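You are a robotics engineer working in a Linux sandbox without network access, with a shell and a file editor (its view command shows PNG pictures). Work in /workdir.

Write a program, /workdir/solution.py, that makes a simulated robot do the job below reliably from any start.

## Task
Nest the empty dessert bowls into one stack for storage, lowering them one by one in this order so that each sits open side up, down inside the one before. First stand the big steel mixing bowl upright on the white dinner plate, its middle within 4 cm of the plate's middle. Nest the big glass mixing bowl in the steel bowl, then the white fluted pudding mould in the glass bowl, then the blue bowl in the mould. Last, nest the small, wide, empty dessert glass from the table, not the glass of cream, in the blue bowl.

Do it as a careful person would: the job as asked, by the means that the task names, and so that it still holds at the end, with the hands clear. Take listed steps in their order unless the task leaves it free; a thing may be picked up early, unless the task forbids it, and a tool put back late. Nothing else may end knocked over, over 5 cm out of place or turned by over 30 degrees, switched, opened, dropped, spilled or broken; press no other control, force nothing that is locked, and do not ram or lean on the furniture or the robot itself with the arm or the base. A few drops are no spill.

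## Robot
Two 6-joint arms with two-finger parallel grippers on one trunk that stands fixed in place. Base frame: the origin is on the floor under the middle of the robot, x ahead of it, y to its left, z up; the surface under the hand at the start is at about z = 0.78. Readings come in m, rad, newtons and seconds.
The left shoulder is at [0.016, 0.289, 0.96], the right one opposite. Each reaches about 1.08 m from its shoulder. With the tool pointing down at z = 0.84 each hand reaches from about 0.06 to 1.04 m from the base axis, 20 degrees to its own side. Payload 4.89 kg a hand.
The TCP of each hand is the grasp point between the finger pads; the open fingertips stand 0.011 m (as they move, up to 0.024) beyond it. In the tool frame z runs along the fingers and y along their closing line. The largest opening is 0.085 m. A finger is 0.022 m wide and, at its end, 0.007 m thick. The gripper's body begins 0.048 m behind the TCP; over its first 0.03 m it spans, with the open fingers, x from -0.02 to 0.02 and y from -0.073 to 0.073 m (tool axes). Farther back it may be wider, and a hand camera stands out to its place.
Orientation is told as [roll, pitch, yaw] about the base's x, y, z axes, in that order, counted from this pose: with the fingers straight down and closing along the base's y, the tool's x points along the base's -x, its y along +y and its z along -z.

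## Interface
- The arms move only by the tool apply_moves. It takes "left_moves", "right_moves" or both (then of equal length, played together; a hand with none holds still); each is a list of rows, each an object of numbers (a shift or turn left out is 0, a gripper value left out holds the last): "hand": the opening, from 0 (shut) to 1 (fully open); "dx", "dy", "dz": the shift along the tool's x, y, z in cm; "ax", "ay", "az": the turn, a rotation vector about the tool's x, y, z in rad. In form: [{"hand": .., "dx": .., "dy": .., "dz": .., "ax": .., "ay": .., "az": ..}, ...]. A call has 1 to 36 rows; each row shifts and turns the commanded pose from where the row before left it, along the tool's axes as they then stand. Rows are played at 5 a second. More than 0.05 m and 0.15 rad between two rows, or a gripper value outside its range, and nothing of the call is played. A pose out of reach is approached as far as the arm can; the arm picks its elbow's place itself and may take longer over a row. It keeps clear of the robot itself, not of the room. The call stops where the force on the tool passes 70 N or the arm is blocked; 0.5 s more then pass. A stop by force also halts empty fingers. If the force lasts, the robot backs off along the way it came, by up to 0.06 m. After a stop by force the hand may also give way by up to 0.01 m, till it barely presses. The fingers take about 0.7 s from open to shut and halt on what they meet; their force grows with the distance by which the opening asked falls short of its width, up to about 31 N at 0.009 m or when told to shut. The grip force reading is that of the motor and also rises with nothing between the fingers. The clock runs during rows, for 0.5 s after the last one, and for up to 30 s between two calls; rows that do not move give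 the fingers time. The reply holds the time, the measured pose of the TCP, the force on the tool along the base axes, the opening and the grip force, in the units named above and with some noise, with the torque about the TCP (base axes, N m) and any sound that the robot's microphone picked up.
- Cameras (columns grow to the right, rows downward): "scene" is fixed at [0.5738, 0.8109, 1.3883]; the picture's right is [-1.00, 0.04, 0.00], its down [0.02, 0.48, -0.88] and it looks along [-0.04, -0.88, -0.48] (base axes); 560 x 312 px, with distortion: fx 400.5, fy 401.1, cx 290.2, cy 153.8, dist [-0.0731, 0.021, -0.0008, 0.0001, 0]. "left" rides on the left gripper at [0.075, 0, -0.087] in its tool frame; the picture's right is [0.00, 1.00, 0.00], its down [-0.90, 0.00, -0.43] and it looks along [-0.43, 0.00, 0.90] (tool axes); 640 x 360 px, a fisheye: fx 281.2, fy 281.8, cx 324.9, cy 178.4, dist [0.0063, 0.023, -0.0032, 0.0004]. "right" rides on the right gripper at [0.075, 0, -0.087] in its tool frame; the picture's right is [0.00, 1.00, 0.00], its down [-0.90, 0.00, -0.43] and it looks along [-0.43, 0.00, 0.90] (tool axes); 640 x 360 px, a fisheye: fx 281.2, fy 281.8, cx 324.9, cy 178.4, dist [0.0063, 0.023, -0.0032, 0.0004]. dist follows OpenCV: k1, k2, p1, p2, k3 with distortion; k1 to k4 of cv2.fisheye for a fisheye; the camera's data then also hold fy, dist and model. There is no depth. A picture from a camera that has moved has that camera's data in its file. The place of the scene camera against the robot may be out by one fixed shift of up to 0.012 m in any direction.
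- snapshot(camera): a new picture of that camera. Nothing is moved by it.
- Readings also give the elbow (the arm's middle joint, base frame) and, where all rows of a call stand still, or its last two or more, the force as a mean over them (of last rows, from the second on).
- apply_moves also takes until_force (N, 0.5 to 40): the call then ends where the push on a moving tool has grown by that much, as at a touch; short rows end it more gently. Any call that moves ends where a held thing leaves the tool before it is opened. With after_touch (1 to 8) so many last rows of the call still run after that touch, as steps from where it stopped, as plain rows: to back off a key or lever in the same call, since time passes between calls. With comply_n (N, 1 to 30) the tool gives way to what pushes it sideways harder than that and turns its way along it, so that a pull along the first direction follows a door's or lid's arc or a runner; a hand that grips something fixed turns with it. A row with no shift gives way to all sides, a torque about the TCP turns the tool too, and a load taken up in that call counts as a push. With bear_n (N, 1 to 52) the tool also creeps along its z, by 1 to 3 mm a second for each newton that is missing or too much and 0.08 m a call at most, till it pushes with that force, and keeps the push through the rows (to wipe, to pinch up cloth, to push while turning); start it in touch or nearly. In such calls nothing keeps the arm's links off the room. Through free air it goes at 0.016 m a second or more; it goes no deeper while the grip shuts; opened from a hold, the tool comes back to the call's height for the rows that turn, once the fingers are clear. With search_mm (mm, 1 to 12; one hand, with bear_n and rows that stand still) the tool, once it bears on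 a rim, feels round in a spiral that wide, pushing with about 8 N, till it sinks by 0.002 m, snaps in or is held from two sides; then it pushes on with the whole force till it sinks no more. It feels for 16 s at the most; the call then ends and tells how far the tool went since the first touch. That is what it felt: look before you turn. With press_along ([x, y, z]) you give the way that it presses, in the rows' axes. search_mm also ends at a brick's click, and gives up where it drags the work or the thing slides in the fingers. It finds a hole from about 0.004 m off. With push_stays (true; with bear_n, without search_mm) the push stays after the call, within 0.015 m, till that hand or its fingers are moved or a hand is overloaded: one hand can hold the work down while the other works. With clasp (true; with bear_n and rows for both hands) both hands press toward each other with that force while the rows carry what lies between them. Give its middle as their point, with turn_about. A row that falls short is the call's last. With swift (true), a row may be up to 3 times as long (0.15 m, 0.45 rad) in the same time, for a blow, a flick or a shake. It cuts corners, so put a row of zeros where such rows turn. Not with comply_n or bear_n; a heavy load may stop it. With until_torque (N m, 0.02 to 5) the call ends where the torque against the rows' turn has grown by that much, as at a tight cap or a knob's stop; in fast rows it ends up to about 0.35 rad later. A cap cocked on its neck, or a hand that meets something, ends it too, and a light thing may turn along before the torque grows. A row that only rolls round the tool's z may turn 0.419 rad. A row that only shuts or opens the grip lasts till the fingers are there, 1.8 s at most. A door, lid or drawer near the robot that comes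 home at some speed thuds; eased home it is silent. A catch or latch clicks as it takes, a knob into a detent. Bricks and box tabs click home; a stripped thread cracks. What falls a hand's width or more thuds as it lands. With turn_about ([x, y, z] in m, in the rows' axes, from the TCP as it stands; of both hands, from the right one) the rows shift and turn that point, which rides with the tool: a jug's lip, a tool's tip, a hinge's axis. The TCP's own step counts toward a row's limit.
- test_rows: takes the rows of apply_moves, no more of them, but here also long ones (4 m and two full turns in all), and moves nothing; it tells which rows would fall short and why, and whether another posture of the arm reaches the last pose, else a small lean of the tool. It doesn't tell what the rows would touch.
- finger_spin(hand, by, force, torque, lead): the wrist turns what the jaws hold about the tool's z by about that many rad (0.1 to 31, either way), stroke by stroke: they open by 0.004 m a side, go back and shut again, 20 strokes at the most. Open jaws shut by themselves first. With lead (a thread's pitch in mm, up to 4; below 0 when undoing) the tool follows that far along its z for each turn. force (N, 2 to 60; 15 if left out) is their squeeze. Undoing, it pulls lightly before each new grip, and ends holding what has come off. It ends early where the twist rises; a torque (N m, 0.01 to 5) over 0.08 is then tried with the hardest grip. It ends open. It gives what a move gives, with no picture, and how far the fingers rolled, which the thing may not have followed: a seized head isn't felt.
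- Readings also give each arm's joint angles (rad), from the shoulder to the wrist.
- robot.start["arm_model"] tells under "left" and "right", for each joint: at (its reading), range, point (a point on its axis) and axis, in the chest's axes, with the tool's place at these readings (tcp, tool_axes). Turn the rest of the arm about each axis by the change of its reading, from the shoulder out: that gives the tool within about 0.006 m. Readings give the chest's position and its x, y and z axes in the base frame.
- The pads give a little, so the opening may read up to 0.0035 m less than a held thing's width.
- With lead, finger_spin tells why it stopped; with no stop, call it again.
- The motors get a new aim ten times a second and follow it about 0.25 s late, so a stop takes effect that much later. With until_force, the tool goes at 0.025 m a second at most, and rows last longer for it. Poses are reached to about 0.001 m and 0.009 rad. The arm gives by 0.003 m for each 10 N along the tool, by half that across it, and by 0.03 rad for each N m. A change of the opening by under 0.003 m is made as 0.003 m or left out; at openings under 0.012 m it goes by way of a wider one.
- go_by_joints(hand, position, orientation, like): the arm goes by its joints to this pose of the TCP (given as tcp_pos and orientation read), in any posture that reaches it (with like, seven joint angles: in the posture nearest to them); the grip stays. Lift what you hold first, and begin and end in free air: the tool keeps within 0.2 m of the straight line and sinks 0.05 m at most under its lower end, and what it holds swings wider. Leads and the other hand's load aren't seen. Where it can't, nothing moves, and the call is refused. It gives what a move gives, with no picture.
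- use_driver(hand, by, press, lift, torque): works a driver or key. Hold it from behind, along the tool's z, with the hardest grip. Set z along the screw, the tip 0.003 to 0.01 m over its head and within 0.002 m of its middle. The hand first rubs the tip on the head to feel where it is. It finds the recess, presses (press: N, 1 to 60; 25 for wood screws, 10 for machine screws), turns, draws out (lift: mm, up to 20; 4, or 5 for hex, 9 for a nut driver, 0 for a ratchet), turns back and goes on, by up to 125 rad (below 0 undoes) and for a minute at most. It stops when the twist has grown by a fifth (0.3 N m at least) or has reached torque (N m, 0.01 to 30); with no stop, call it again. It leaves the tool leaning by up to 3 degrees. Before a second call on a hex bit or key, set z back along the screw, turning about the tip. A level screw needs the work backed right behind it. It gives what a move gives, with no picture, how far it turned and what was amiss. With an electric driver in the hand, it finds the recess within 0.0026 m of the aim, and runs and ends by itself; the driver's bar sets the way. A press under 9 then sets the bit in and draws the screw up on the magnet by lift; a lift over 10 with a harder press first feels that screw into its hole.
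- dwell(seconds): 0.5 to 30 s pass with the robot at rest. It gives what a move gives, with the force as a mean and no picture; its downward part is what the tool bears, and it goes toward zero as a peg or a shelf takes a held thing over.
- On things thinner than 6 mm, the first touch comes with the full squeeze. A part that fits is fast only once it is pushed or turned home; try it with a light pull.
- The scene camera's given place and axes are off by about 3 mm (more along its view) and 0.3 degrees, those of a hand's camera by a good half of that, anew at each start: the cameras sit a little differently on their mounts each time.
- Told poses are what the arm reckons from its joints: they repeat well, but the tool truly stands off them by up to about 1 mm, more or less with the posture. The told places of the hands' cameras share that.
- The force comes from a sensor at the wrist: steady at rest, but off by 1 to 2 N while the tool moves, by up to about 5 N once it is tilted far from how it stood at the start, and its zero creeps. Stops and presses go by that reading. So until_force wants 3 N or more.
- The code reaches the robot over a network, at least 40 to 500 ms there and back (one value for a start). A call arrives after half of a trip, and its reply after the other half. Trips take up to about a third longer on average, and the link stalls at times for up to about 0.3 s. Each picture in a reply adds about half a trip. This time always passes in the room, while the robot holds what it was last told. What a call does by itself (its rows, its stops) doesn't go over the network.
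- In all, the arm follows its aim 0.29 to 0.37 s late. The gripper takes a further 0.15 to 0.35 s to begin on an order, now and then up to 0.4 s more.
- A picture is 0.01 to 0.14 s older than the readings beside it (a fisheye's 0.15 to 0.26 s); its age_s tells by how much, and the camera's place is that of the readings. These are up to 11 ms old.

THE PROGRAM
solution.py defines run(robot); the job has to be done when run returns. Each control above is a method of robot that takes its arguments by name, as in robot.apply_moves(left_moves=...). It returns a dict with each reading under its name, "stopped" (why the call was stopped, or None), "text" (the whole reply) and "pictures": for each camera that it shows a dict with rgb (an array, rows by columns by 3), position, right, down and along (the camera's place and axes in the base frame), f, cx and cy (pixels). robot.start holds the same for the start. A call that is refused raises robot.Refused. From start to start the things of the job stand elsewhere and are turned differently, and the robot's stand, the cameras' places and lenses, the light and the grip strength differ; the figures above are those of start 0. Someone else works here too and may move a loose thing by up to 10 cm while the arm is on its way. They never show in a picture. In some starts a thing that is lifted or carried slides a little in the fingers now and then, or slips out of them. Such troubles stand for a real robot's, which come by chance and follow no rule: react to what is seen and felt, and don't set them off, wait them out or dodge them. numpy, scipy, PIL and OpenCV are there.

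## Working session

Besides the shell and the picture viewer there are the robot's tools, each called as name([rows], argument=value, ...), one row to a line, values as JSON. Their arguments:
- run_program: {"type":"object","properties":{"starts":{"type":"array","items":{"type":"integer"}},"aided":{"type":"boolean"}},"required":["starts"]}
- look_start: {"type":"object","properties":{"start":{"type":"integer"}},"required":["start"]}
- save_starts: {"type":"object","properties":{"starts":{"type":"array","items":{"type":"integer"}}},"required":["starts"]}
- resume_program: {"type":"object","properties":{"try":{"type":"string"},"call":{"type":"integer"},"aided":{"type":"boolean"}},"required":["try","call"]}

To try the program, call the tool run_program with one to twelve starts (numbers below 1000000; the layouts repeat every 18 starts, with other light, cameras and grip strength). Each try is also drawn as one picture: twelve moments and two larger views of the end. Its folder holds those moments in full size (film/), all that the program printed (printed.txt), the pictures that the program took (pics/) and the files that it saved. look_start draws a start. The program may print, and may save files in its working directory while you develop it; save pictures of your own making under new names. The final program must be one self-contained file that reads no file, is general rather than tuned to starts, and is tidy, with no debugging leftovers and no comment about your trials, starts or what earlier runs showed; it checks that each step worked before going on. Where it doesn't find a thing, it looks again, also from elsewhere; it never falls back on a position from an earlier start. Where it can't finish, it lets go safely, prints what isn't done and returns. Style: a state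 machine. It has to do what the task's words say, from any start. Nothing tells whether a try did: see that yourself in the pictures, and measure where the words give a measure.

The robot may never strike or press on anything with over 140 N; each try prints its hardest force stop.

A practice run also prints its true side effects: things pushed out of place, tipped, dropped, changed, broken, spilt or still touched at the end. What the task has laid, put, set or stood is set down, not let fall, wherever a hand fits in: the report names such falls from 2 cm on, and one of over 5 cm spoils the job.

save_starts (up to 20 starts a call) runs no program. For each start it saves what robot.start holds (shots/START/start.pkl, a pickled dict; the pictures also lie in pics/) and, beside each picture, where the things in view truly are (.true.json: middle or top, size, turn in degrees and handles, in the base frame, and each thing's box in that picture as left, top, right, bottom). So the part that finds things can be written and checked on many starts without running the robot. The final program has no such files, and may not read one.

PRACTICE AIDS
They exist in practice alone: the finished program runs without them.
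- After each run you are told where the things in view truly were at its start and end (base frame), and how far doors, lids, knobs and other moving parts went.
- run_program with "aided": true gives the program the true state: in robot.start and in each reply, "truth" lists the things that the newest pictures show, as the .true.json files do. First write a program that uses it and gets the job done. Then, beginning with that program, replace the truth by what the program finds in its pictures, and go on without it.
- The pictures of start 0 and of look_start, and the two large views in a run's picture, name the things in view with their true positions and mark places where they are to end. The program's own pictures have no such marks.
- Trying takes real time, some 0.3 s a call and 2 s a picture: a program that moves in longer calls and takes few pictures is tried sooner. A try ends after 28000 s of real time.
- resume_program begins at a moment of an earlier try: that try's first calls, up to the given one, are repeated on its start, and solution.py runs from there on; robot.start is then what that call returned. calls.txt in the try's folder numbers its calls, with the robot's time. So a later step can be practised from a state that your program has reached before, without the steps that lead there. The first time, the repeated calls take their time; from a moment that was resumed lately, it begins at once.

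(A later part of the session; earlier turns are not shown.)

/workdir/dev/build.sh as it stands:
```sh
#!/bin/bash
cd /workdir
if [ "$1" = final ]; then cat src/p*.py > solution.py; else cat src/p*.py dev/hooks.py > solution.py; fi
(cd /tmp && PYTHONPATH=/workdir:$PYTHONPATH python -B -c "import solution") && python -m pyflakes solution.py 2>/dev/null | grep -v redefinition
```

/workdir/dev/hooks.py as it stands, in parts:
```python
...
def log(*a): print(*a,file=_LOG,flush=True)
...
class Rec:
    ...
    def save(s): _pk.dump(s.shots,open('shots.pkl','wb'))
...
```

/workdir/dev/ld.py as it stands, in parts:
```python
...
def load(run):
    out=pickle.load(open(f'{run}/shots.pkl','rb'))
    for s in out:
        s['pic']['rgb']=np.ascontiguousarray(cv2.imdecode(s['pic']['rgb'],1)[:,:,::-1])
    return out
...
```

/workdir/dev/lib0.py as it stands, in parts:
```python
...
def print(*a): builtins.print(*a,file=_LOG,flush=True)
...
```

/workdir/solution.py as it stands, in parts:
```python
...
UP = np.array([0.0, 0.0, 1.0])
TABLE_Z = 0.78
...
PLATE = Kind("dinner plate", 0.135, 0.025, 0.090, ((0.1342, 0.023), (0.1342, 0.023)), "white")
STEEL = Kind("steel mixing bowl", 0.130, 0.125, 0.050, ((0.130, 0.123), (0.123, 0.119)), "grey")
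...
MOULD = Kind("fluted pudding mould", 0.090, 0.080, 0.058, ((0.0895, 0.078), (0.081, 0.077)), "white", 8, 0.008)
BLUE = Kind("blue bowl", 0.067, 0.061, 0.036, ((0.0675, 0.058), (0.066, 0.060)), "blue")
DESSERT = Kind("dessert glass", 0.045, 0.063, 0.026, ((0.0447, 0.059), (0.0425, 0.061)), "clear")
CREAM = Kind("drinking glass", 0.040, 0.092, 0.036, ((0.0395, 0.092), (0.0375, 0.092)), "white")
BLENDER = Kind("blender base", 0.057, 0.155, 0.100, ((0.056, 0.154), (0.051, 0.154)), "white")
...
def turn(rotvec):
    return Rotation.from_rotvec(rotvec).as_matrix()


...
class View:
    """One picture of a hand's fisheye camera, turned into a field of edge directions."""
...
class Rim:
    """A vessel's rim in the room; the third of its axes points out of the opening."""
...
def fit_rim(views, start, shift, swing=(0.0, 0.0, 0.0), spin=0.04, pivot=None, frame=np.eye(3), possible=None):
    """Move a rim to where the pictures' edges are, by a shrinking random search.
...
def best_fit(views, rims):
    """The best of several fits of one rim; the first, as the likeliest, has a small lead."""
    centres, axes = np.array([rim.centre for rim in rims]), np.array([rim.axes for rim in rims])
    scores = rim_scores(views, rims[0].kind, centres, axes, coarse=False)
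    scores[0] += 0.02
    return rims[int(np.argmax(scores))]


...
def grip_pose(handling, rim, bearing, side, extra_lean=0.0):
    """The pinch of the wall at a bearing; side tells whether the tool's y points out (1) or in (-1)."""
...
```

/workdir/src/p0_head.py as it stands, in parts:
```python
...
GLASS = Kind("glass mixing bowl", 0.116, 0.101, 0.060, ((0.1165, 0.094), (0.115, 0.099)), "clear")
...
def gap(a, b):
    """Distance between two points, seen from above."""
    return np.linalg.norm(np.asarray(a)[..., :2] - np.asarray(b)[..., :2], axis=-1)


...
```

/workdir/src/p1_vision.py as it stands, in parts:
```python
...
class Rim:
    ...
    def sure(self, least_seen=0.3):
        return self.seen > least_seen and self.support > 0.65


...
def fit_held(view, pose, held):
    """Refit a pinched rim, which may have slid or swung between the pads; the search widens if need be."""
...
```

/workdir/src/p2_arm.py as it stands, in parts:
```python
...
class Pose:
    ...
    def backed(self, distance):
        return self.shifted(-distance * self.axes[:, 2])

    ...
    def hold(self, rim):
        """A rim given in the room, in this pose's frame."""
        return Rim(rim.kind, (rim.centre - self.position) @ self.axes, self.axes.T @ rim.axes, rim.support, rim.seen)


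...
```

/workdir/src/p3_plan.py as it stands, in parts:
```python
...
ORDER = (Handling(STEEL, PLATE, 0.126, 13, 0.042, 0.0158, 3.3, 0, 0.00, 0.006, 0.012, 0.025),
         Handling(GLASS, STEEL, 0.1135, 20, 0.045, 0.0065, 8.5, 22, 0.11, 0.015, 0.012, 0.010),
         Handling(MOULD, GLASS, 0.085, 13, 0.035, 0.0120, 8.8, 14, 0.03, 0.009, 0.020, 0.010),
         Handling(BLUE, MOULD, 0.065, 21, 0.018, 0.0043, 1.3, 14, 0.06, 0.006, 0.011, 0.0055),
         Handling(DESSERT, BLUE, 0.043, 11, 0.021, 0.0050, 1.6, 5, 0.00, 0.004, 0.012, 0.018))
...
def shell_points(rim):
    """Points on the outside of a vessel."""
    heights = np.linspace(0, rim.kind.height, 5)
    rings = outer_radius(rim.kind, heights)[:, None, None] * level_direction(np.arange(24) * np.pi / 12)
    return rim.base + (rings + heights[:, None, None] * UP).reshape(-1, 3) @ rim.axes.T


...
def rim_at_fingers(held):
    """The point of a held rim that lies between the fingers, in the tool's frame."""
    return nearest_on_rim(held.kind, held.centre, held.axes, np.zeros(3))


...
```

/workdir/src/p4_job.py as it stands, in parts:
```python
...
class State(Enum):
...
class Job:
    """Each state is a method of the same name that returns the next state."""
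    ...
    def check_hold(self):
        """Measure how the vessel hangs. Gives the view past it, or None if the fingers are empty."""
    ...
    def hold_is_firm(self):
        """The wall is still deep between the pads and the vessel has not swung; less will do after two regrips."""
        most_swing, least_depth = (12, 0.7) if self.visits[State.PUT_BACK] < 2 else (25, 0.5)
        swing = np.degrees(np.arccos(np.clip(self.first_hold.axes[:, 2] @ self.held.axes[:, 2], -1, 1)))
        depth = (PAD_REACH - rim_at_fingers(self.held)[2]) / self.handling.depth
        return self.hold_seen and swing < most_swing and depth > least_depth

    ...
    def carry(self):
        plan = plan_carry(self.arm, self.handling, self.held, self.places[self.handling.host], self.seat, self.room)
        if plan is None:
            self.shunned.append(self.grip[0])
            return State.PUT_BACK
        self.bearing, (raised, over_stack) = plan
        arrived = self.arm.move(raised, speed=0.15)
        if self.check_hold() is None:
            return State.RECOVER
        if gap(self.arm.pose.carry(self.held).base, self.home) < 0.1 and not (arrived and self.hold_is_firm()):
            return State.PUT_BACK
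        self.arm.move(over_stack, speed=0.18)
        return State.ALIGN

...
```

run_program(starts=[3600,3601,3602,3603,3604,3605,3606,3607,3608])

```text
start 3600: the program ran to its end; ended at 304 s after 164 calls; force stops 0; side effects: none; picture: runs/025_start3600/film.png
truly, at the start (base frame, m): steel mixing bowl middle [0.5, 0.19, 0.842], turned -90.0 degrees; dinner plate middle [0.52, -0.12, 0.792], turned -90.0 degrees; glass mixing bowl middle [0.865, -0.415, 0.83], turned -166.0 degrees; steel bowl top [0.5, 0.19, 0.784], turned -90.0 degrees; fluted pudding mould middle [0.614, -0.403, 0.82], turned 174.0 degrees; glass bowl top [0.865, -0.415, 0.786], turned -166.0 degrees; blue bowl middle [0.962, -0.165, 0.811], turned -27.0 degrees; mould top [0.614, -0.403, 0.785], turned 174.0 degrees; dessert glass middle [0.67, 0.02, 0.811], turned -90.0 degrees
truly, at the end (base frame, m): steel mixing bowl middle [0.519, -0.122, 0.849], turned -70.0 degrees; dinner plate middle [0.52, -0.12, 0.792], turned -90.0 degrees; glass mixing bowl middle [0.519, -0.121, 0.851], turned -166.0 degrees; steel bowl top [0.519, -0.122, 0.79], turned -70.0 degrees; fluted pudding mould middle [0.52, -0.121, 0.85], turned 176.0 degrees; glass bowl top [0.52, -0.118, 0.806], turned -166.0 degrees; blue bowl middle [0.518, -0.122, 0.845], turned -29.0 degrees; mould top [0.522, -0.118, 0.815], turned 176.0 degrees; dessert glass middle [0.515, -0.124, 0.85], turned -97.0 degrees; blue bowl top [0.52, -0.121, 0.819], turned -29.0 degrees; drinking glass middle [0.758, -0.14, 0.826], turned -90.0 degrees
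truly, parts that move: blender speed dial turns from 0 (shut) to 135 (open) degrees: 0 at the start, 0 to 0 on the way, 0 at the end; pulse button slides from 0 (shut) to 3 (open) mm: -0 at the start, -0 to -0 on the way, -0 at the end; jug safety pin slides from 0 (shut) to 5 (open) mm: -0 at the start, -0 to -0 on the way, -0 at the end
Done: all five vessels are nested on the plate.

start 3601: the program ran to its end; ended at 352 s after 165 calls; force stops 0; side effects: none; picture: runs/025_start3601/film.png
truly, at the start (base frame, m): steel mixing bowl middle [0.55, 0.14, 0.842], turned -90.0 degrees; dinner plate middle [0.57, -0.17, 0.792], turned -90.0 degrees; glass mixing bowl middle [0.828, -0.471, 0.83], turned -160.0 degrees; steel bowl top [0.55, 0.14, 0.784], turned -90.0 degrees; fluted pudding mould middle [0.503, -0.504, 0.82], turned -167.0 degrees; glass bowl top [0.828, -0.471, 0.786], turned -160.0 degrees; blue bowl middle [1.016, -0.235, 0.811], turned 172.0 degrees; mould top [0.503, -0.504, 0.785], turned -167.0 degrees; dessert glass middle [0.72, -0.03, 0.811], turned -90.0 degrees
truly, at the end (base frame, m): steel mixing bowl middle [0.568, -0.171, 0.849], turned -90.0 degrees; dinner plate middle [0.57, -0.17, 0.792], turned -90.0 degrees; glass mixing bowl middle [0.567, -0.171, 0.851], turned -159.0 degrees; steel bowl top [0.568, -0.171, 0.79], turned -90.0 degrees; fluted pudding mould middle [0.567, -0.171, 0.85], turned -161.0 degrees; glass bowl top [0.565, -0.172, 0.806], turned -159.0 degrees; blue bowl middle [0.568, -0.171, 0.845], turned -164.0 degrees; mould top [0.567, -0.169, 0.814], turned -161.0 degrees; dessert glass middle [0.568, -0.171, 0.85], turned -86.0 degrees; blue bowl top [0.567, -0.17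, 0.819], turned -164.0 degrees; drinking glass middle [0.808, -0.191, 0.826], turned -90.0 degrees
truly, parts that move: blender speed dial turns from 0 (shut) to 135 (open) degrees: 0 at the start, 0 to 0 on the way, 0 at the end; pulse button slides from 0 (shut) to 3 (open) mm: -0 at the start, -0 to -0 on the way, -0 at the end; jug safety pin slides from 0 (shut) to 5 (open) mm: -0 at the start, -0 to -0 on the way, -0 at the end
Done: all five vessels are nested on the plate.

start 3602: the program ran to its end; ended at 290 s after 152 calls; force stops 0; side effects: none; picture: runs/025_start3602/film.png
truly, at the start (base frame, m): steel mixing bowl middle [0.493, 0.167, 0.842], turned 92.0 degrees; dinner plate middle [0.47, -0.17, 0.792], turned -90.0 degrees; glass mixing bowl middle [0.717, -0.477, 0.83], turned -15.0 degrees; steel bowl top [0.493, 0.167, 0.784], turned 92.0 degrees; fluted pudding mould middle [0.429, -0.47, 0.82], turned -36.0 degrees; glass bowl top [0.717, -0.477, 0.786], turned -15.0 degrees; blue bowl middle [0.858, -0.223, 0.811], turned -90.0 degrees; mould top [0.429, -0.47, 0.785], turned -36.0 degrees; dessert glass middle [0.62, -0.03, 0.811], turned -90.0 degrees; blue bowl top [0.858, -0.223, 0.784], turned -90.0 degrees; blender speed dial middle [0.707, 0.009, 0.857], turned to 0.0 degrees (shut 0.0, open 135.0); pulse button middle [0.713, 0.004, 0.818], slid to -0.0 (shut 0.0, open 0.003)
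truly, at the end (base frame, m): steel mixing bowl middle [0.47, -0.174, 0.849], turned 122.0 degrees; dinner plate middle [0.47, -0.17, 0.792], turned -90.0 degrees; glass mixing bowl middle [0.47, -0.172, 0.851], turned -13.0 degrees; steel bowl top [0.47, -0.174, 0.79], turned 122.0 degrees; fluted pudding mould middle [0.471, -0.173, 0.85], turned -15.0 degrees; glass bowl top [0.469, -0.17, 0.806], turned -13.0 degrees; blue bowl middle [0.471, -0.174, 0.845], turned -13.0 degrees; mould top [0.472, -0.171, 0.814], turned -15.0 degrees; dessert glass middle [0.469, -0.177, 0.85], turned -93.0 degrees; blue bowl top [0.472, -0.173, 0.819], turned -13.0 degrees; drinking glass middle [0.708, -0.191, 0.826], turned -90.0 degrees
truly, parts that move: blender speed dial turns from 0 (shut) to 135 (open) degrees: 0 at the start, 0 to 0 on the way, 0 at the end; pulse button slides from 0 (shut) to 3 (open) mm: -0 at the start, -0 to -0 on the way, -0 at the end; jug safety pin slides from 0 (shut) to 5 (open) mm: -0 at the start, -0 to -0 on the way, -0 at the end
Done: all five vessels are nested on the plate.

start 3603: the program ran to its end; ended at 319 s after 152 calls; force stops 0; side effects: none; picture: runs/025_start3603/film.png
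truly, at the start (base frame, m): steel mixing bowl middle [0.576, 0.25, 0.842], turned 110.0 degrees; dinner plate middle [0.57, -0.12, 0.792], turned -90.0 degrees; glass mixing bowl middle [0.828, -0.42, 0.83], turned 88.0 degrees; steel bowl top [0.576, 0.25, 0.784], turned 110.0 degrees; fluted pudding mould middle [0.592, -0.44, 0.82], turned -98.0 degrees; glass bowl top [0.828, -0.42, 0.786], turned 88.0 degrees; blue bowl middle [0.996, -0.163, 0.811], turned -1.0 degrees; mould top [0.592, -0.44, 0.785], turned -98.0 degrees; dessert glass middle [0.72, 0.02, 0.811], turned -90.0 degrees
truly, at the end (base frame, m): steel mixing bowl middle [0.565, -0.119, 0.849], turned 111.0 degrees; dinner plate middle [0.57, -0.12, 0.792], turned -90.0 degrees; glass mixing bowl middle [0.564, -0.118, 0.851], turned 88.0 degrees; steel bowl top [0.565, -0.119, 0.79], turned 111.0 degrees; fluted pudding mould middle [0.563, -0.117, 0.85], turned -96.0 degrees; glass bowl top [0.561, -0.117, 0.806], turned 88.0 degrees; blue bowl middle [0.564, -0.119, 0.845], turned -4.0 degrees; mould top [0.561, -0.115, 0.815], turned -96.0 degrees; dessert glass middle [0.564, -0.121, 0.85], turned -90.0 degrees; blue bowl top [0.562, -0.117, 0.819], turned -4.0 degrees; drinking glass middle [0.808, -0.141, 0.826], turned -90.0 degrees
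truly, parts that move: blender speed dial turns from 0 (shut) to 135 (open) degrees: 0 at the start, 0 to 0 on the way, 0 at the end; pulse button slides from 0 (shut) to 3 (open) mm: -0 at the start, -0 to -0 on the way, -0 at the end; jug safety pin slides from 0 (shut) to 5 (open) mm: -0 at the start, -0 to -0 on the way, -0 at the end
Done: all five vessels are nested on the plate.

start 3604: the program ran to its end; ended at 281 s after 152 calls; force stops 0; side effects: none; picture: runs/025_start3604/film.png
truly, at the start (base frame, m): steel mixing bowl middle [0.5, 0.19, 0.842], turned -90.0 degrees; dinner plate middle [0.52, -0.12, 0.792], turned -90.0 degrees; glass mixing bowl middle [0.894, -0.41, 0.83], turned 6.0 degrees; steel bowl top [0.5, 0.19, 0.784], turned -90.0 degrees; fluted pudding mould middle [0.53, -0.375, 0.82], turned -3.0 degrees; glass bowl top [0.894, -0.41, 0.786], turned 6.0 degrees; blue bowl middle [1.017, -0.19, 0.811], turned 3.0 degrees; mould top [0.53, -0.375, 0.785], turned -3.0 degrees; dessert glass middle [0.67, 0.02, 0.811], turned -90.0 degrees; blue bowl top [1.017, -0.19, 0.784], turned 3.0 degrees; blender speed dial middle [0.757, 0.059, 0.857], turned to 0.0 degrees (shut 0.0, open 135.0); pulse button middle [0.763, 0.054, 0.818], slid to -0.0 (shut 0.0, open 0.003)
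truly, at the end (base frame, m): steel mixing bowl middle [0.519, -0.119, 0.849], turned -69.0 degrees; dinner plate middle [0.52, -0.12, 0.792], turned -90.0 degrees; glass mixing bowl middle [0.52, -0.12, 0.851], turned 4.0 degrees; steel bowl top [0.519, -0.119, 0.79], turned -69.0 degrees; fluted pudding mould middle [0.521, -0.12, 0.85], turned -41.0 degrees; glass bowl top [0.522, -0.123, 0.806], turned 4.0 degrees; blue bowl middle [0.519, -0.122, 0.845], turned 1.0 degrees; mould top [0.524, -0.122, 0.815], turned -41.0 degrees; dessert glass middle [0.516, -0.123, 0.85], turned -98.0 degrees; blue bowl top [0.522, -0.124, 0.819], turned 1.0 degrees; drinking glass middle [0.758, -0.14, 0.826], turned -90.0 degrees
truly, parts that move: blender speed dial turns from 0 (shut) to 135 (open) degrees: 0 at the start, 0 to 0 on the way, 0 at the end; pulse button slides from 0 (shut) to 3 (open) mm: -0 at the start, -0 to -0 on the way, -0 at the end; jug safety pin slides from 0 (shut) to 5 (open) mm: -0 at the start, -0 to -0 on the way, -0 at the end
Done: all five vessels are nested on the plate.

start 3605: the program ran to its end; ended at 313 s after 158 calls; force stops 0; side effects: none; picture: runs/025_start3605/film.png
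truly, at the start (base frame, m): steel mixing bowl middle [0.52, 0.221, 0.842], turned 90.0 degrees; dinner plate middle [0.57, -0.12, 0.792], turned -90.0 degrees; glass mixing bowl middle [0.865, -0.407, 0.83], turned -100.0 degrees; steel bowl top [0.52, 0.221, 0.784], turned 90.0 degrees; fluted pudding mould middle [0.511, -0.42, 0.82], turned -47.0 degrees; glass bowl top [0.865, -0.407, 0.786], turned -100.0 degrees; blue bowl middle [0.992, -0.151, 0.811], turned -57.0 degrees; mould top [0.511, -0.42, 0.785], turned -47.0 degrees; dessert glass middle [0.72, 0.02, 0.811], turned -90.0 degrees
truly, at the end (base frame, m): steel mixing bowl middle [0.567, -0.117, 0.849], turned 92.0 degrees; dinner plate middle [0.57, -0.12, 0.792], turned -90.0 degrees; glass mixing bowl middle [0.566, -0.116, 0.851], turned -111.0 degrees; steel bowl top [0.567, -0.117, 0.79], turned 92.0 degrees; fluted pudding mould middle [0.567, -0.115, 0.85], turned -36.0 degrees; glass bowl top [0.566, -0.113, 0.806], turned -111.0 degrees; blue bowl middle [0.566, -0.116, 0.845], turned -55.0 degrees; mould top [0.568, -0.112, 0.814], turned -36.0 degrees; dessert glass middle [0.568, -0.118, 0.85], turned -93.0 degrees; blue bowl top [0.567, -0.114, 0.819], turned -55.0 degrees; drinking glass middle [0.808, -0.14, 0.826], turned -90.0 degrees
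truly, parts that move: blender speed dial turns from 0 (shut) to 135 (open) degrees: 0 at the start, 0 to 0 on the way, 0 at the end; pulse button slides from 0 (shut) to 3 (open) mm: -0 at the start, -0 to -0 on the way, -0 at the end; jug safety pin slides from 0 (shut) to 5 (open) mm: -0 at the start, -0 to -0 on the way, -0 at the end
Done: all five vessels are nested on the plate.

start 3606: the program ran to its end; ended at 329 s after 152 calls; force stops 0; side effects: none; picture: runs/025_start3606/film.png
truly, at the start (base frame, m): steel mixing bowl middle [0.55, 0.14, 0.842], turned -90.0 degrees; dinner plate middle [0.57, -0.17, 0.792], turned -90.0 degrees; glass mixing bowl middle [0.922, -0.41, 0.83], turned -86.0 degrees; steel bowl top [0.55, 0.14, 0.784], turned -90.0 degrees; fluted pudding mould middle [0.502, -0.465, 0.82], turned 18.0 degrees; glass bowl top [0.922, -0.41, 0.786], turned -86.0 degrees; blue bowl middle [1.089, -0.182, 0.811], turned -77.0 degrees; mould top [0.502, -0.465, 0.785], turned 18.0 degrees; dessert glass middle [0.72, -0.03, 0.811], turned -90.0 degrees
truly, at the end (base frame, m): steel mixing bowl middle [0.549, -0.159, 0.849], turned -93.0 degrees; dinner plate middle [0.569, -0.17, 0.792], turned -90.0 degrees; glass mixing bowl middle [0.548, -0.159, 0.851], turned -91.0 degrees; steel bowl top [0.549, -0.159, 0.79], turned -93.0 degrees; fluted pudding mould middle [0.549, -0.159, 0.85], turned 32.0 degrees; glass bowl top [0.546, -0.159, 0.806], turned -91.0 degrees; blue bowl middle [0.547, -0.16, 0.845], turned -66.0 degrees; mould top [0.55, -0.159, 0.814], turned 32.0 degrees; dessert glass middle [0.552, -0.162, 0.85], turned -94.0 degrees; blue bowl top [0.547, -0.159, 0.819], turned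 -66.0 degrees; drinking glass middle [0.808, -0.191, 0.826], turned -90.0 degrees
truly, parts that move: blender speed dial turns from 0 (shut) to 135 (open) degrees: 0 at the start, 0 to 0 on the way, 0 at the end; pulse button slides from 0 (shut) to 3 (open) mm: -0 at the start, -0 to -0 on the way, -0 at the end; jug safety pin slides from 0 (shut) to 5 (open) mm: -0 at the start, -0 to -0 on the way, -0 at the end
Done: all five vessels are nested on the plate.

start 3607: the program ran to its end; ended at 291 s after 158 calls; force stops 0; side effects: none; picture: runs/025_start3607/film.png
truly, at the start (base frame, m): steel mixing bowl middle [0.44, 0.243, 0.842], turned 90.0 degrees; dinner plate middle [0.52, -0.17, 0.792], turned -90.0 degrees; glass mixing bowl middle [0.798, -0.379, 0.83], turned -90.0 degrees; steel bowl top [0.44, 0.243, 0.784], turned 90.0 degrees; fluted pudding mould middle [0.459, -0.527, 0.82], turned -173.0 degrees; glass bowl top [0.798, -0.379, 0.786], turned -90.0 degrees; blue bowl middle [0.886, -0.18, 0.811], turned 94.0 degrees; mould top [0.459, -0.527, 0.785], turned -173.0 degrees; dessert glass middle [0.67, -0.03, 0.811], turned -90.0 degrees; blue bowl top [0.886, -0.18, 0.784], turned 94.0 degrees; blender speed dial middle [0.757, 0.009, 0.857], turned to 0.0 degrees (shut 0.0, open 135.0); teaspoon middle [0.742, 0.224, 0.834], turned -75.0 degrees; small black cup middle [0.748, 0.195, 0.808], turned -90.0 degrees; pulse button middle [0.763, 0.004, 0.818], slid to -0.0 (shut 0.0, open 0.003); blender base middle [0.845, 0.009, 0.857], turned -90.0 degrees
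truly, at the end (base frame, m): steel mixing bowl middle [0.515, -0.166, 0.849], turned 110.0 degrees; dinner plate middle [0.52, -0.17, 0.792], turned -90.0 degrees; glass mixing bowl middle [0.514, -0.165, 0.851], turned -120.0 degrees; steel bowl top [0.515, -0.166, 0.79], turned 110.0 degrees; fluted pudding mould middle [0.514, -0.164, 0.85], turned -162.0 degrees; glass bowl top [0.511, -0.164, 0.806], turned -120.0 degrees; blue bowl middle [0.515, -0.165, 0.845], turned 96.0 degrees; mould top [0.513, -0.162, 0.815], turned -162.0 degrees; dessert glass middle [0.514, -0.167, 0.85], turned -87.0 degrees; blue bowl top [0.514, -0.163, 0.819], turned 96.0 degrees; drinking glass middle [0.758, -0.19, 0.826], turned -90.0 degrees
truly, parts that move: blender speed dial turns from 0 (shut) to 135 (open) degrees: 0 at the start, 0 to 0 on the way, 0 at the end; pulse button slides from 0 (shut) to 3 (open) mm: -0 at the start, -0 to -0 on the way, -0 at the end; jug safety pin slides from 0 (shut) to 5 (open) mm: -0 at the start, -0 to -0 on the way, -0 at the end
Done: all five vessels are nested on the plate.

start 3608: the program ran to its end; ended at 329 s after 152 calls; force stops 0; side effects: none; picture: runs/025_start3608/film.png
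truly, at the start (base frame, m): steel mixing bowl middle [0.5, 0.19, 0.842], turned -90.0 degrees; dinner plate middle [0.52, -0.12, 0.792], turned -90.0 degrees; glass mixing bowl middle [0.887, -0.389, 0.83], turned -157.0 degrees; steel bowl top [0.5, 0.19, 0.784], turned -90.0 degrees; fluted pudding mould middle [0.464, -0.411, 0.82], turned -124.0 degrees; glass bowl top [0.887, -0.389, 0.786], turned -157.0 degrees; blue bowl middle [0.994, -0.102, 0.811], turned 176.0 degrees; mould top [0.464, -0.411, 0.785], turned -124.0 degrees; dessert glass middle [0.67, 0.02, 0.811], turned -90.0 degrees; drinking glass middle [0.758, -0.141, 0.826], turned -90.0 degrees
truly, at the end (base frame, m): steel mixing bowl middle [0.518, -0.118, 0.849], turned -70.0 degrees; dinner plate middle [0.52, -0.12, 0.792], turned -90.0 degrees; glass mixing bowl middle [0.517, -0.118, 0.851], turned -157.0 degrees; steel bowl top [0.518, -0.118, 0.79], turned -70.0 degrees; fluted pudding mould middle [0.518, -0.118, 0.85], turned -100.0 degrees; glass bowl top [0.514, -0.118, 0.806], turned -157.0 degrees; blue bowl middle [0.518, -0.12, 0.845], turned -149.0 degrees; mould top [0.516, -0.118, 0.814], turned -100.0 degrees; dessert glass middle [0.519, -0.119, 0.85], turned -93.0 degrees; blue bowl top [0.518, -0.12, 0.819], turned -149.0 degrees; drinking glass middle [0.758, -0.141, 0.826], turned -90.0 degrees
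truly, parts that move: blender speed dial turns from 0 (shut) to 135 (open) degrees: 0 at the start, 0 to 0 on the way, 0 at the end; jug safety pin slides from 0 (shut) to 5 (open) mm: -0 at the start, -0 to -0 on the way, -0 at the end; pulse button slides from 0 (shut) to 3 (open) mm: -0 at the start, -0 to -0 on the way, -0 at the end
Done: all five vessels are nested on the plate.
```

```bash
cd /workdir && python - <<'E'
import json,glob,numpy as np
from PIL import Image, ImageDraw
fs=sorted(glob.glob('runs/025_start3606/pics/*_right.json'))
for f in fs:
    d=json.load(open(f)); print(f[-14:-11],np.round(np.array(d['position'])*1000).astype(int),end=' | ')
print(); print(open('runs/025_start3606/calls.txt').read().replace(' s ',' ').replace('apply_moves','m').replace('snapshot','S').replace('test_rows','t').replace('\n','; ')[:1700])
E
```

```text
000 [ 517 -484 1222] | 004 [ 599 -352 1267] | 006 [ 425 -120 1266] | 009 [ 610   -7 1266] | 011 [ 725 -250 1186] | 014 [ 488   73 1204] | 018 [ 424   18 1032] | 025 [430  34 997] | 028 [ 429   34 1034] | 031 [ 449 -278 1035] | 033 [ 449 -278 1018] | 044 [ 493    1 1154] | 047 [ 493 -339 1155] | 049 [ 792 -412 1182] | 053 [ 751 -365 1006] | 060 [ 798 -407 1030] | 064 [ 798 -408 1177] | 067 [ 437 -157 1176] | 069 [ 402 -129 1056] | 079 [ 474   13 1154] | 082 [ 472 -327 1155] | 089 [ 473   12 1154] | 092 [ 471 -327 1156] | 094 [ 408 -456 1161] | 098 [ 582 -358  990] | 104 [ 545 -370  995] | 107 [ 544 -369 1137] | 109 [ 566  -58 1135] | 112 [ 566  -60 1025] | 121 [ 476   12 1154] | 123 [ 474 -328 1155] | 126 [ 795 -250 1140] | 129 [ 946 -156  957] | 135 [ 940 -138  948] | 138 [ 940 -138 1107] | 141 [ 436 -138 1115] | 143 [ 448 -131 1027] | 152 [ 472    9 1154] | 154 [ 474 -330 1154] | 157 [ 640  -76 1142] | 160 [633  24 972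] | 166 [634  15 958] | 169 [ 634   15 1106] | 171 [ 466 -114 1106] | 173 [ 467 -125 1022] | 182 [ 473   10 1155] | 184 [ 474 -329 1153] | 
1 3.4 m; 2 7.2 m; 3 7.6 S; 4 11.5 m; 5 11.9 S; 6 15.8 m; 7 16.2 S; 8 20.2 m; 9 20.6 S; 10 31.6 m; 11 32.0 S; 12 33.1 t; 13 37.6 m; 14 38.0 S; 15 40.4 m; 16 43.9 m; 17 46.8 m; 18 50.7 m; 19 51.0 S; 20 52.0 t; 21 54.2 m; 22 54.6 S; 23 58.7 m; 24 59.1 S; 25 61.2 m; 26 61.5 S; 27 63.8 m; 28 66.8 m; 29 68.7 m; 30 70.7 m; 31 73.6 m; 32 75.8 m; 33 79.1 m; 34 79.4 S; 35 83.0 m; 36 83.3 S; 37 87.3 m; 38 87.6 S; 39 88.6 t; 40 92.9 m; 41 93.3 S; 42 95.1 m; 43 98.6 m; 44 101.0 m; 45 105.5 m; 46 105.8 S; 47 107.1 t; 48 109.8 m; 49 110.2 S; 50 115.2 m; 51 115.5 S; 52 119.1 m; 53 119.4 S; 54 122.6 m; 55 125.1 m; 56 126.8 m; 57 128.7 m; 58 131.7 m; 59 133.3 m; 60 136.4 m; 61 136.8 S; 62 140.4 m; 63 140.7 S; 64 145.5 m; 65 151.1 m; 66 153.4 m; 67 155.7 m; 68 159.0 m; 69 159.4 S; 70 163.0 m; 71 163.3 S; 72 166.5 m; 73 166.8 S; 74 167.8 t; 75 172.4 m; 76 172.7 S; 77 175.1 m; 78 178.4 m; 79 180.6 m; 80 184.7 m; 81 185.0 S; 82 186.3 t; 83 189.1 m; 84 189.4 S; 85 193.6 m; 86 194.0 S; 87 197.5 m; 88 197.9 S; 89 200.1 m; 90 202.7 m; 91 204.5 m; 92 206.4 m; 93 209.1 m; 94 211.3 m; 95 214.7 m; 96 215.0 S; 97 218.6 m; 98 218.9 S; 99 222.7 m; 100 223.0 S; 101 223.9 t; 102 229.2 m; 103 229.6 S; 104 232.0 m; 105 234.7 m; 106 236.9 m; 107 240.4 m; 108 240.8 S; 109 241.9 t; 110 244.8 m; 111 245.2 S; 112 250.4 m; 113 250.7 S; 114 254.0 m; 115 254.4 S; 116 256.5 m; 117 259.5 m; 118 261.4 m; 119 263.3 m; 120 265.9 m; 121 268.3 m; 122 271.8 m; 123 272.2 S; 124 275.7 m; 125 276.1 S; 126 279.9 m; 127 280.2 S; 128 281.3 t; 129 285.1 m; 130 285.4 S; 131 287.8 m; 132 290.5 m; 133 292.7 m; 134 295.6 m; 135 295.9 S; 136 297.1 t; 137 299.8 m; 138 300.2 S; 139 303.6 m; 140 304.0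 S; 141 307.3 m; 142 307.7 S; 143 309.
```

```bash
cd /workdir && python - <<'E'
from PIL import Image, ImageDraw
ns=['025','028','031','033','044','047']
W=Image.new('RGB',(1280,1080))
for i,n in enumerate(ns):
    im=Image.open(f'runs/025_start3606/pics/{n}_right.png').convert('RGB'); ImageDraw.Draw(im).text((5,5),n,fill='yellow'); W.paste(im,(i%2*640,i//2*360))
W.save('dev/m3606.png')
E
```

```text
(no output)
```

View /workdir/dev/m3606.png

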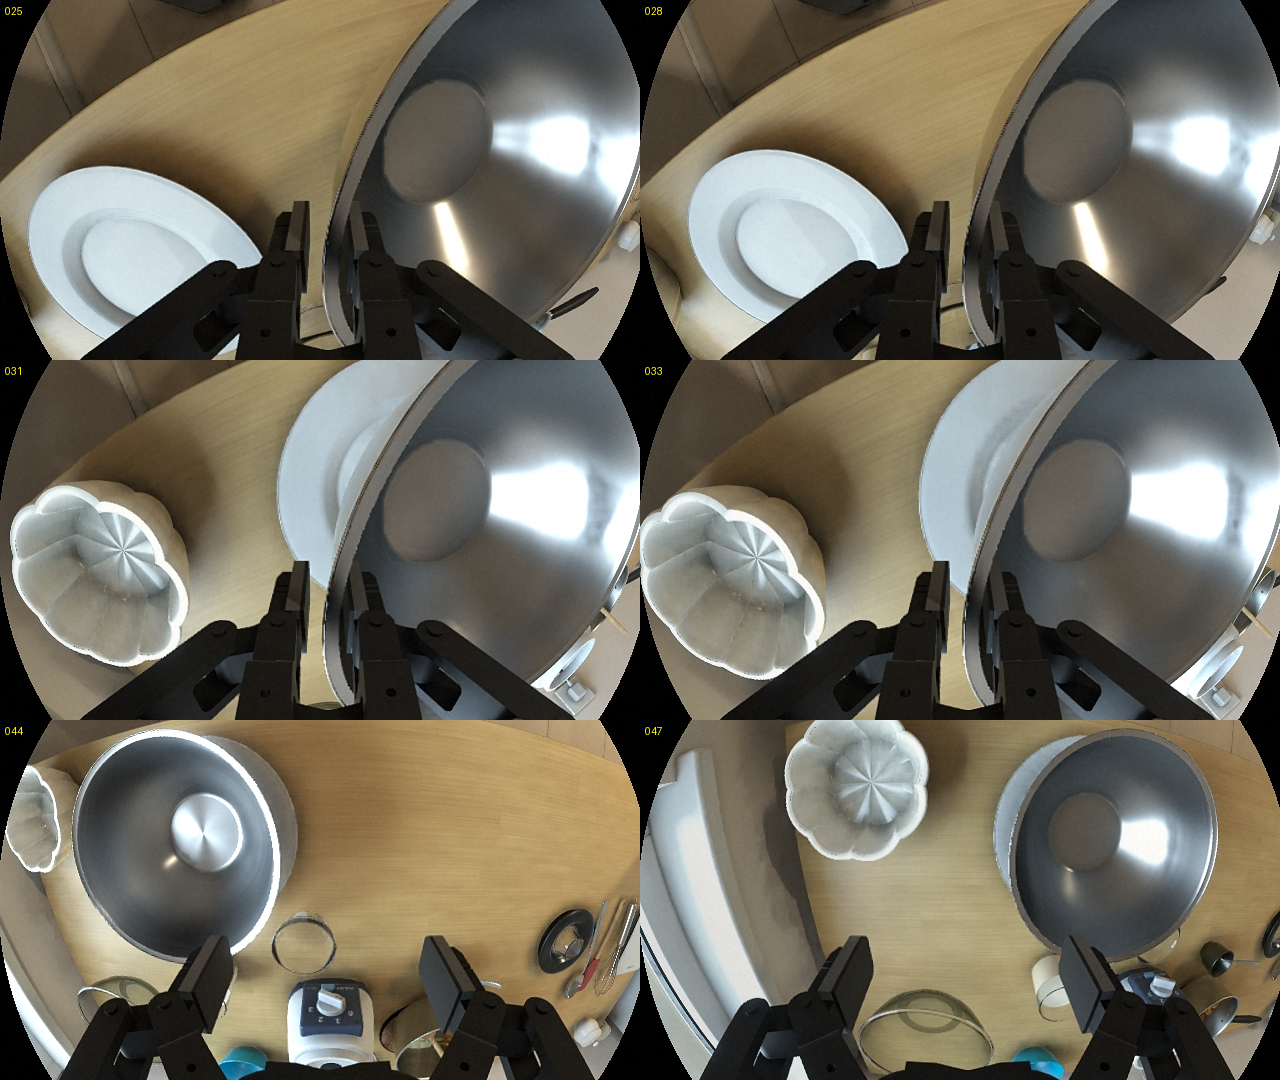

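```bash
cd /workdir && cat > dev/t11.py <<'E'
import sys,json,numpy as np
sys.path.insert(0,'/workdir'); sys.dont_write_bytecode=True
from PIL import Image
from solution import *
def view(run,n,width):
    d=json.load(open(f'{run}/pics/{n}_right.json')); d['rgb']=np.array(Image.open(f'{run}/pics/{n}_right.png').convert('RGB'))
    A=np.column_stack([d[k] for k in('right','down','along')]); C=np.column_stack([[0,1,0],[-.903,0,-.43],[-.43,0,.903]])
    T=A@np.linalg.inv(C); return View(d,(np.array(d['position'])-T@[.075,0,-.087],T,width))
run='runs/025_start3606'
for ns,w in((('044','047'),.085),(('067',),.006),(('069',),.006),(('079','082'),.085)):
    vs=[view(run,n,w) for n in ns]
    r=best_fit(vs,[fit_rim(vs,Rim(STEEL,np.array([x,y,.911]),np.eye(3)),(.006,.006,0)) for x,y in((.568,-.17),(.549,-.159))])
    print(ns,np.round(r.centre*1000),round(r.support,2),round(r.seen,2))
for n in('025','028','031','033'):
    v=view(run,n,.015)
    r=fit_rim([v],Rim(PLATE,np.array([.57,-.17,.805]),np.eye(3)),(.006,.006,0)); print('plate',n,np.round(r.centre*1000),round(r.support,2),round(r.seen,2))
E
python dev/t11.py
```

```text
('044', '047') [ 566. -171.  911.] 0.98 0.89
('067',) [ 548. -159.  911.] 0.86 0.81
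('069',) [ 548. -160.  911.] 0.95 0.55
('079', '082') [ 546. -159.  911.] 0.98 0.89
plate 025 [ 567. -171.  805.] 0.94 0.5
plate 028 [ 567. -171.  805.] 0.95 0.53
plate 031 [ 567. -170.  805.] 0.34 0.71
plate 033 [ 566. -170.  805.] 0.34 0.65
```

```bash
cd /workdir && python - <<'E'
from PIL import Image, ImageDraw
ns=['060','064','067','069']
W=Image.new('RGB',(1280,720))
for i,n in enumerate(ns):
    im=Image.open(f'runs/025_start3606/pics/{n}_right.png').convert('RGB'); ImageDraw.Draw(im).text((5,5),n,fill='yellow'); W.paste(im,(i%2*640,i//2*360))
W.save('dev/m3606.png')
E
cat >> dev/t11.py <<'E'
print()
for n,w in (('049',.085),('053',.03),('060',.006),('064',.006)):
    v=view(run,n,w)
    for x,y in((.566,-.171),(.548,-.159)):
        r=fit_rim([v],Rim(STEEL,np.array([x,y,.911]),np.eye(3)),(.003,.003,0)); print(n,np.round(r.centre*1000),round(r.support,2),round(r.seen,2),end=' | ')
    print()
E
python dev/t11.py | tail -4; ls runs/025_start3606/film
```

```text
049 [ 567. -170.  911.] 0.0 0.0 | 049 [ 548. -159.  911.] 0.0 0.0 | 
053 [ 566. -171.  911.] 0.0 0.0 | 053 [ 548. -159.  911.] 0.0 0.0 | 
060 [ 566. -171.  911.] 0.91 0.31 | 060 [ 550. -160.  911.] 0.17 0.28 | 
064 [ 565. -171.  911.] 0.97 0.83 | 064 [ 552. -166.  911.] 0.5 0.78 | 
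00_0s.png
01_32s.png
02_51s.png
03_71s.png
04_89s.png
05_107s.png
06_132s.png
07_159s.png
08_198s.png
09_235s.png
10_280s.png
11_329s.png
```

View /workdir/dev/m3606.png

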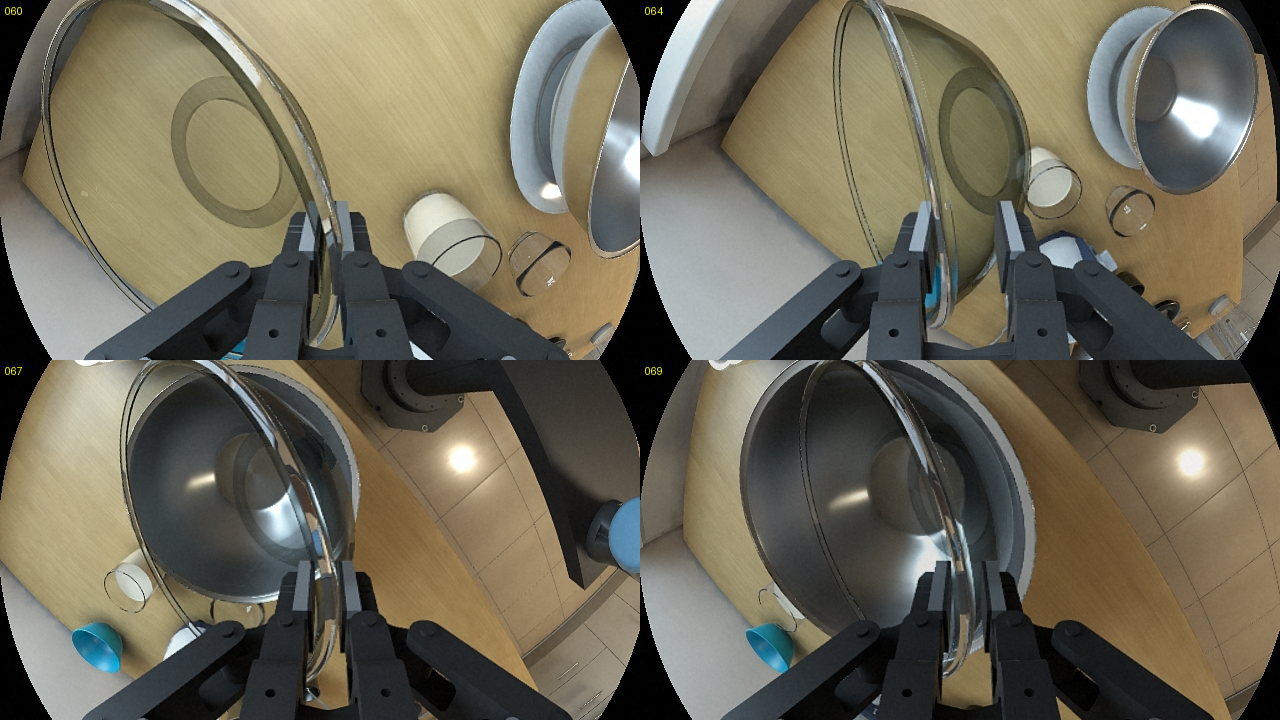

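```bash
cd /workdir && sed -i '/^run=/,$d' dev/t11.py && cat >> dev/t11.py <<'E'
def pose(run,n):
    d=json.load(open(f'{run}/pics/{n}_right.json'))
    A=np.column_stack([d[k] for k in('right','down','along')]); C=np.column_stack([[0,1,0],[-.903,0,-.43],[-.43,0,.903]])
    T=Rotation.from_matrix(A@np.linalg.inv(C)).as_matrix(); return Pose(np.array(d['position'])-T@[.075,0,-.087],T)
if __name__=='__main__':
    run='runs/025_start3606'; h=ORDER[1]
    table=fit_rim([view(run,'053',.03)],Rim(GLASS,np.array([.922,-.41,.881]),np.eye(3)),(.003,.003,0))
    p=pose(run,'053').backed(-(h.depth+.02)); first=held=p.hold(table)
    for n,w in(('060',.006),('064',.025),('067',.015),('069',.015)):
        p=pose(run,n); r=fit_held(view(run,n,w),p,held); new=p.hold(r)
        print(n,np.round(p.position*1000),'tilt %.0f sup %.2f seen %.2f'%(r.tilt,r.support,r.seen),'swing %.0f'%np.degrees(np.arccos(first.axes[:,2]@new.axes[:,2])),
              'at',np.round(rim_at_fingers(new)*1000),'gap %.3f'%gap(r.base,table.base),'lowest %.3f'%shell_points(r)[:,2].min())
        if r.sure(.2): held=new
E
python dev/t11.py; grep -h -A3 "== CARRY glass" runs/01[5-8]*/log.txt runs/02*/log.txt | grep -o " w[0-9.]* g[0-9]*" | sort -k1.3n | tr '\n' ' '; echo; grep -h -A3 "== CARRY flut" runs/01[5-8]*/log.txt runs/02*/log.txt | grep -o " w[0-9.]* " | sort -k1.3n | tr -d '\n'
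```

```text
060 [ 843. -348.  943.] tilt 22 sup 0.94 seen 0.48 swing 1 at [  0.   4. -23.] gap 0.033 lowest 0.806
064 [ 843. -348. 1089.] tilt 60 sup 0.95 seen 0.54 swing 37 at [  0. -10. -16.] gap 0.119 lowest 0.892
067 [ 483. -100. 1087.] tilt 38 sup 0.95 seen 0.53 swing 15 at [  0.   3. -11.] gap 0.510 lowest 0.910
069 [471. -90. 973.] tilt 31 sup 0.89 seen 0.62 swing 24 at [-0. -0.  2.] gap 0.502 lowest 0.794
 w4.0 g28  w4.3 g37  w4.4 g29  w4.4 g34  w4.7 g31  w4.8 g30  w4.8 g31  w4.8 g35  w5.2 g25  w5.2 g31  w5.2 g40  w5.2 g41  w5.2 g41  w5.2 g42  w5.3 g31  w5.5 g32  w5.5 g42  w5.6 g22  w5.6 g24  w5.6 g26  w5.6 g26  w5.7 g43  w5.9 g30  w6.0 g22  w6.0 g30  w6.1 g24  w6.1 g34  w6.3 g27  w6.3 g38  w6.4 g26  w6.5 g22  w6.5 g27  w7.1 g20  w7.6 g21  w7.6 g23 
 w11.5  w11.5  w11.5  w11.5  w11.5  w11.5  w11.5  w11.5  w11.5  w11.5  w11.6  w11.6  w11.6  w11.6  w11.6  w11.6  w11.6  w11.6  w11.6  w11.6  w11.6  w11.6  w11.6  w11.6  w11.6  w11.6  w11.6  w11.6  w11.7  w11.7  w11.7  w11.7  w11.7  w11.8  w11.8 
```

```bash
cd /workdir && python - <<'E'
def sub(p,old,new):
    s=open(p).read(); assert s.count(old)==1,(p,old); open(p,'w').write(s.replace(old,new))
p='src/p4_job.py'
sub(p,'''        if gap(self.arm.pose.carry(self.held).base, self.home) < 0.1 and not (arrived and self.hold_is_firm()):
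''','''        if not (arrived and self.hold_is_firm()):
''')
E
cat > dev/ex9.py <<'E'
def _survey(self):
    R=lambda k,x,y,z=TABLE_Z,a=0:Rim(k,np.array([x,y,z+k.height]),turn(a*UP))
    self.places={r.kind:r for r in(R(PLATE,.567,-.171),R(STEEL,.566,-.171,.786),R(GLASS,.921,-.41),R(MOULD,.502,-.465,a=.3),R(BLUE,1.089,-.182),R(DESSERT,.72,-.03),R(CREAM,.808,-.191),R(BLENDER,.895,.009))}
    self.counter=(-.66,1.2); self.nested=1; self.home=self.places[GLASS].base
    p=self.arm.pose; side=1 if (p.position-self.home)@p.axes[:,1]>0 else -1
    self.grip=(np.radians(140),side,0.)
    self.first_hold=self.held=grip_pose(ORDER[1],self.places[GLASS],*self.grip).hold(self.places[GLASS])
    log('width',self.arm.width)
    self.check_hold(); self.hold_is_firm()
    return State.PUT_BACK
Job.survey=_survey
_app=Job.approach
def _stop(self):
    if self.nested>1: return State.DONE
    return _app(self)
Job.approach=_stop
_run=run
def run(robot):
    if 'arm_model' not in robot.start: robot.start['arm_model']=_pk.load(open('/workdir/shots/0/start.pkl','rb'))['arm_model']
    _run(robot)
E
dev/build.sh; cat dev/ex9.py >> solution.py; ls shots | head -3; grep -n "counter" runs/021_start116/log.txt | head -2
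```

```text
0
1
10
```

resume_program(try="runs/025_start3606", call=48, aided=true)

```text
start 3606: the program ran to its end; ended at 211 s after 46 calls; force stops 0; side effects: none; picture: runs/026_start3606/film.png
truly, at the start (base frame, m): steel mixing bowl middle [0.55, 0.14, 0.842], turned -90.0 degrees; dinner plate middle [0.57, -0.17, 0.792], turned -90.0 degrees; glass mixing bowl middle [0.922, -0.41, 0.83], turned -86.0 degrees; steel bowl top [0.55, 0.14, 0.784], turned -90.0 degrees; fluted pudding mould middle [0.502, -0.465, 0.82], turned 18.0 degrees; glass bowl top [0.922, -0.41, 0.786], turned -86.0 degrees; blue bowl middle [1.089, -0.182, 0.811], turned -77.0 degrees; mould top [0.502, -0.465, 0.785], turned 18.0 degrees; dessert glass middle [0.72, -0.03, 0.811], turned -90.0 degrees
truly, at the end (base frame, m): steel mixing bowl middle [0.568, -0.173, 0.849], turned -90.0 degrees; dinner plate middle [0.57, -0.17, 0.792], turned -90.0 degrees; glass mixing bowl middle [0.567, -0.174, 0.851], turned -68.0 degrees; steel bowl top [0.568, -0.173, 0.79], turned -90.0 degrees; fluted pudding mould middle [0.502, -0.465, 0.82], turned 18.0 degrees; glass bowl top [0.565, -0.175, 0.806], turned -68.0 degrees; blue bowl middle [1.089, -0.182, 0.811], turned -77.0 degrees; mould top [0.502, -0.465, 0.785], turned 18.0 degrees; dessert glass middle [0.72, -0.03, 0.811], turned -90.0 degrees
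truly, parts that move: blender speed dial turns from 0 (shut) to 135 (open) degrees: 0 at the start, 0 to 0 on the way, 0 at the end; pulse button slides from 0 (shut) to 3 (open) mm: -0 at the start, -0 to -0 on the way, -0 at the end
Not done: . Not in the stack: fluted pudding mould, blue bowl, dessert glass.
```

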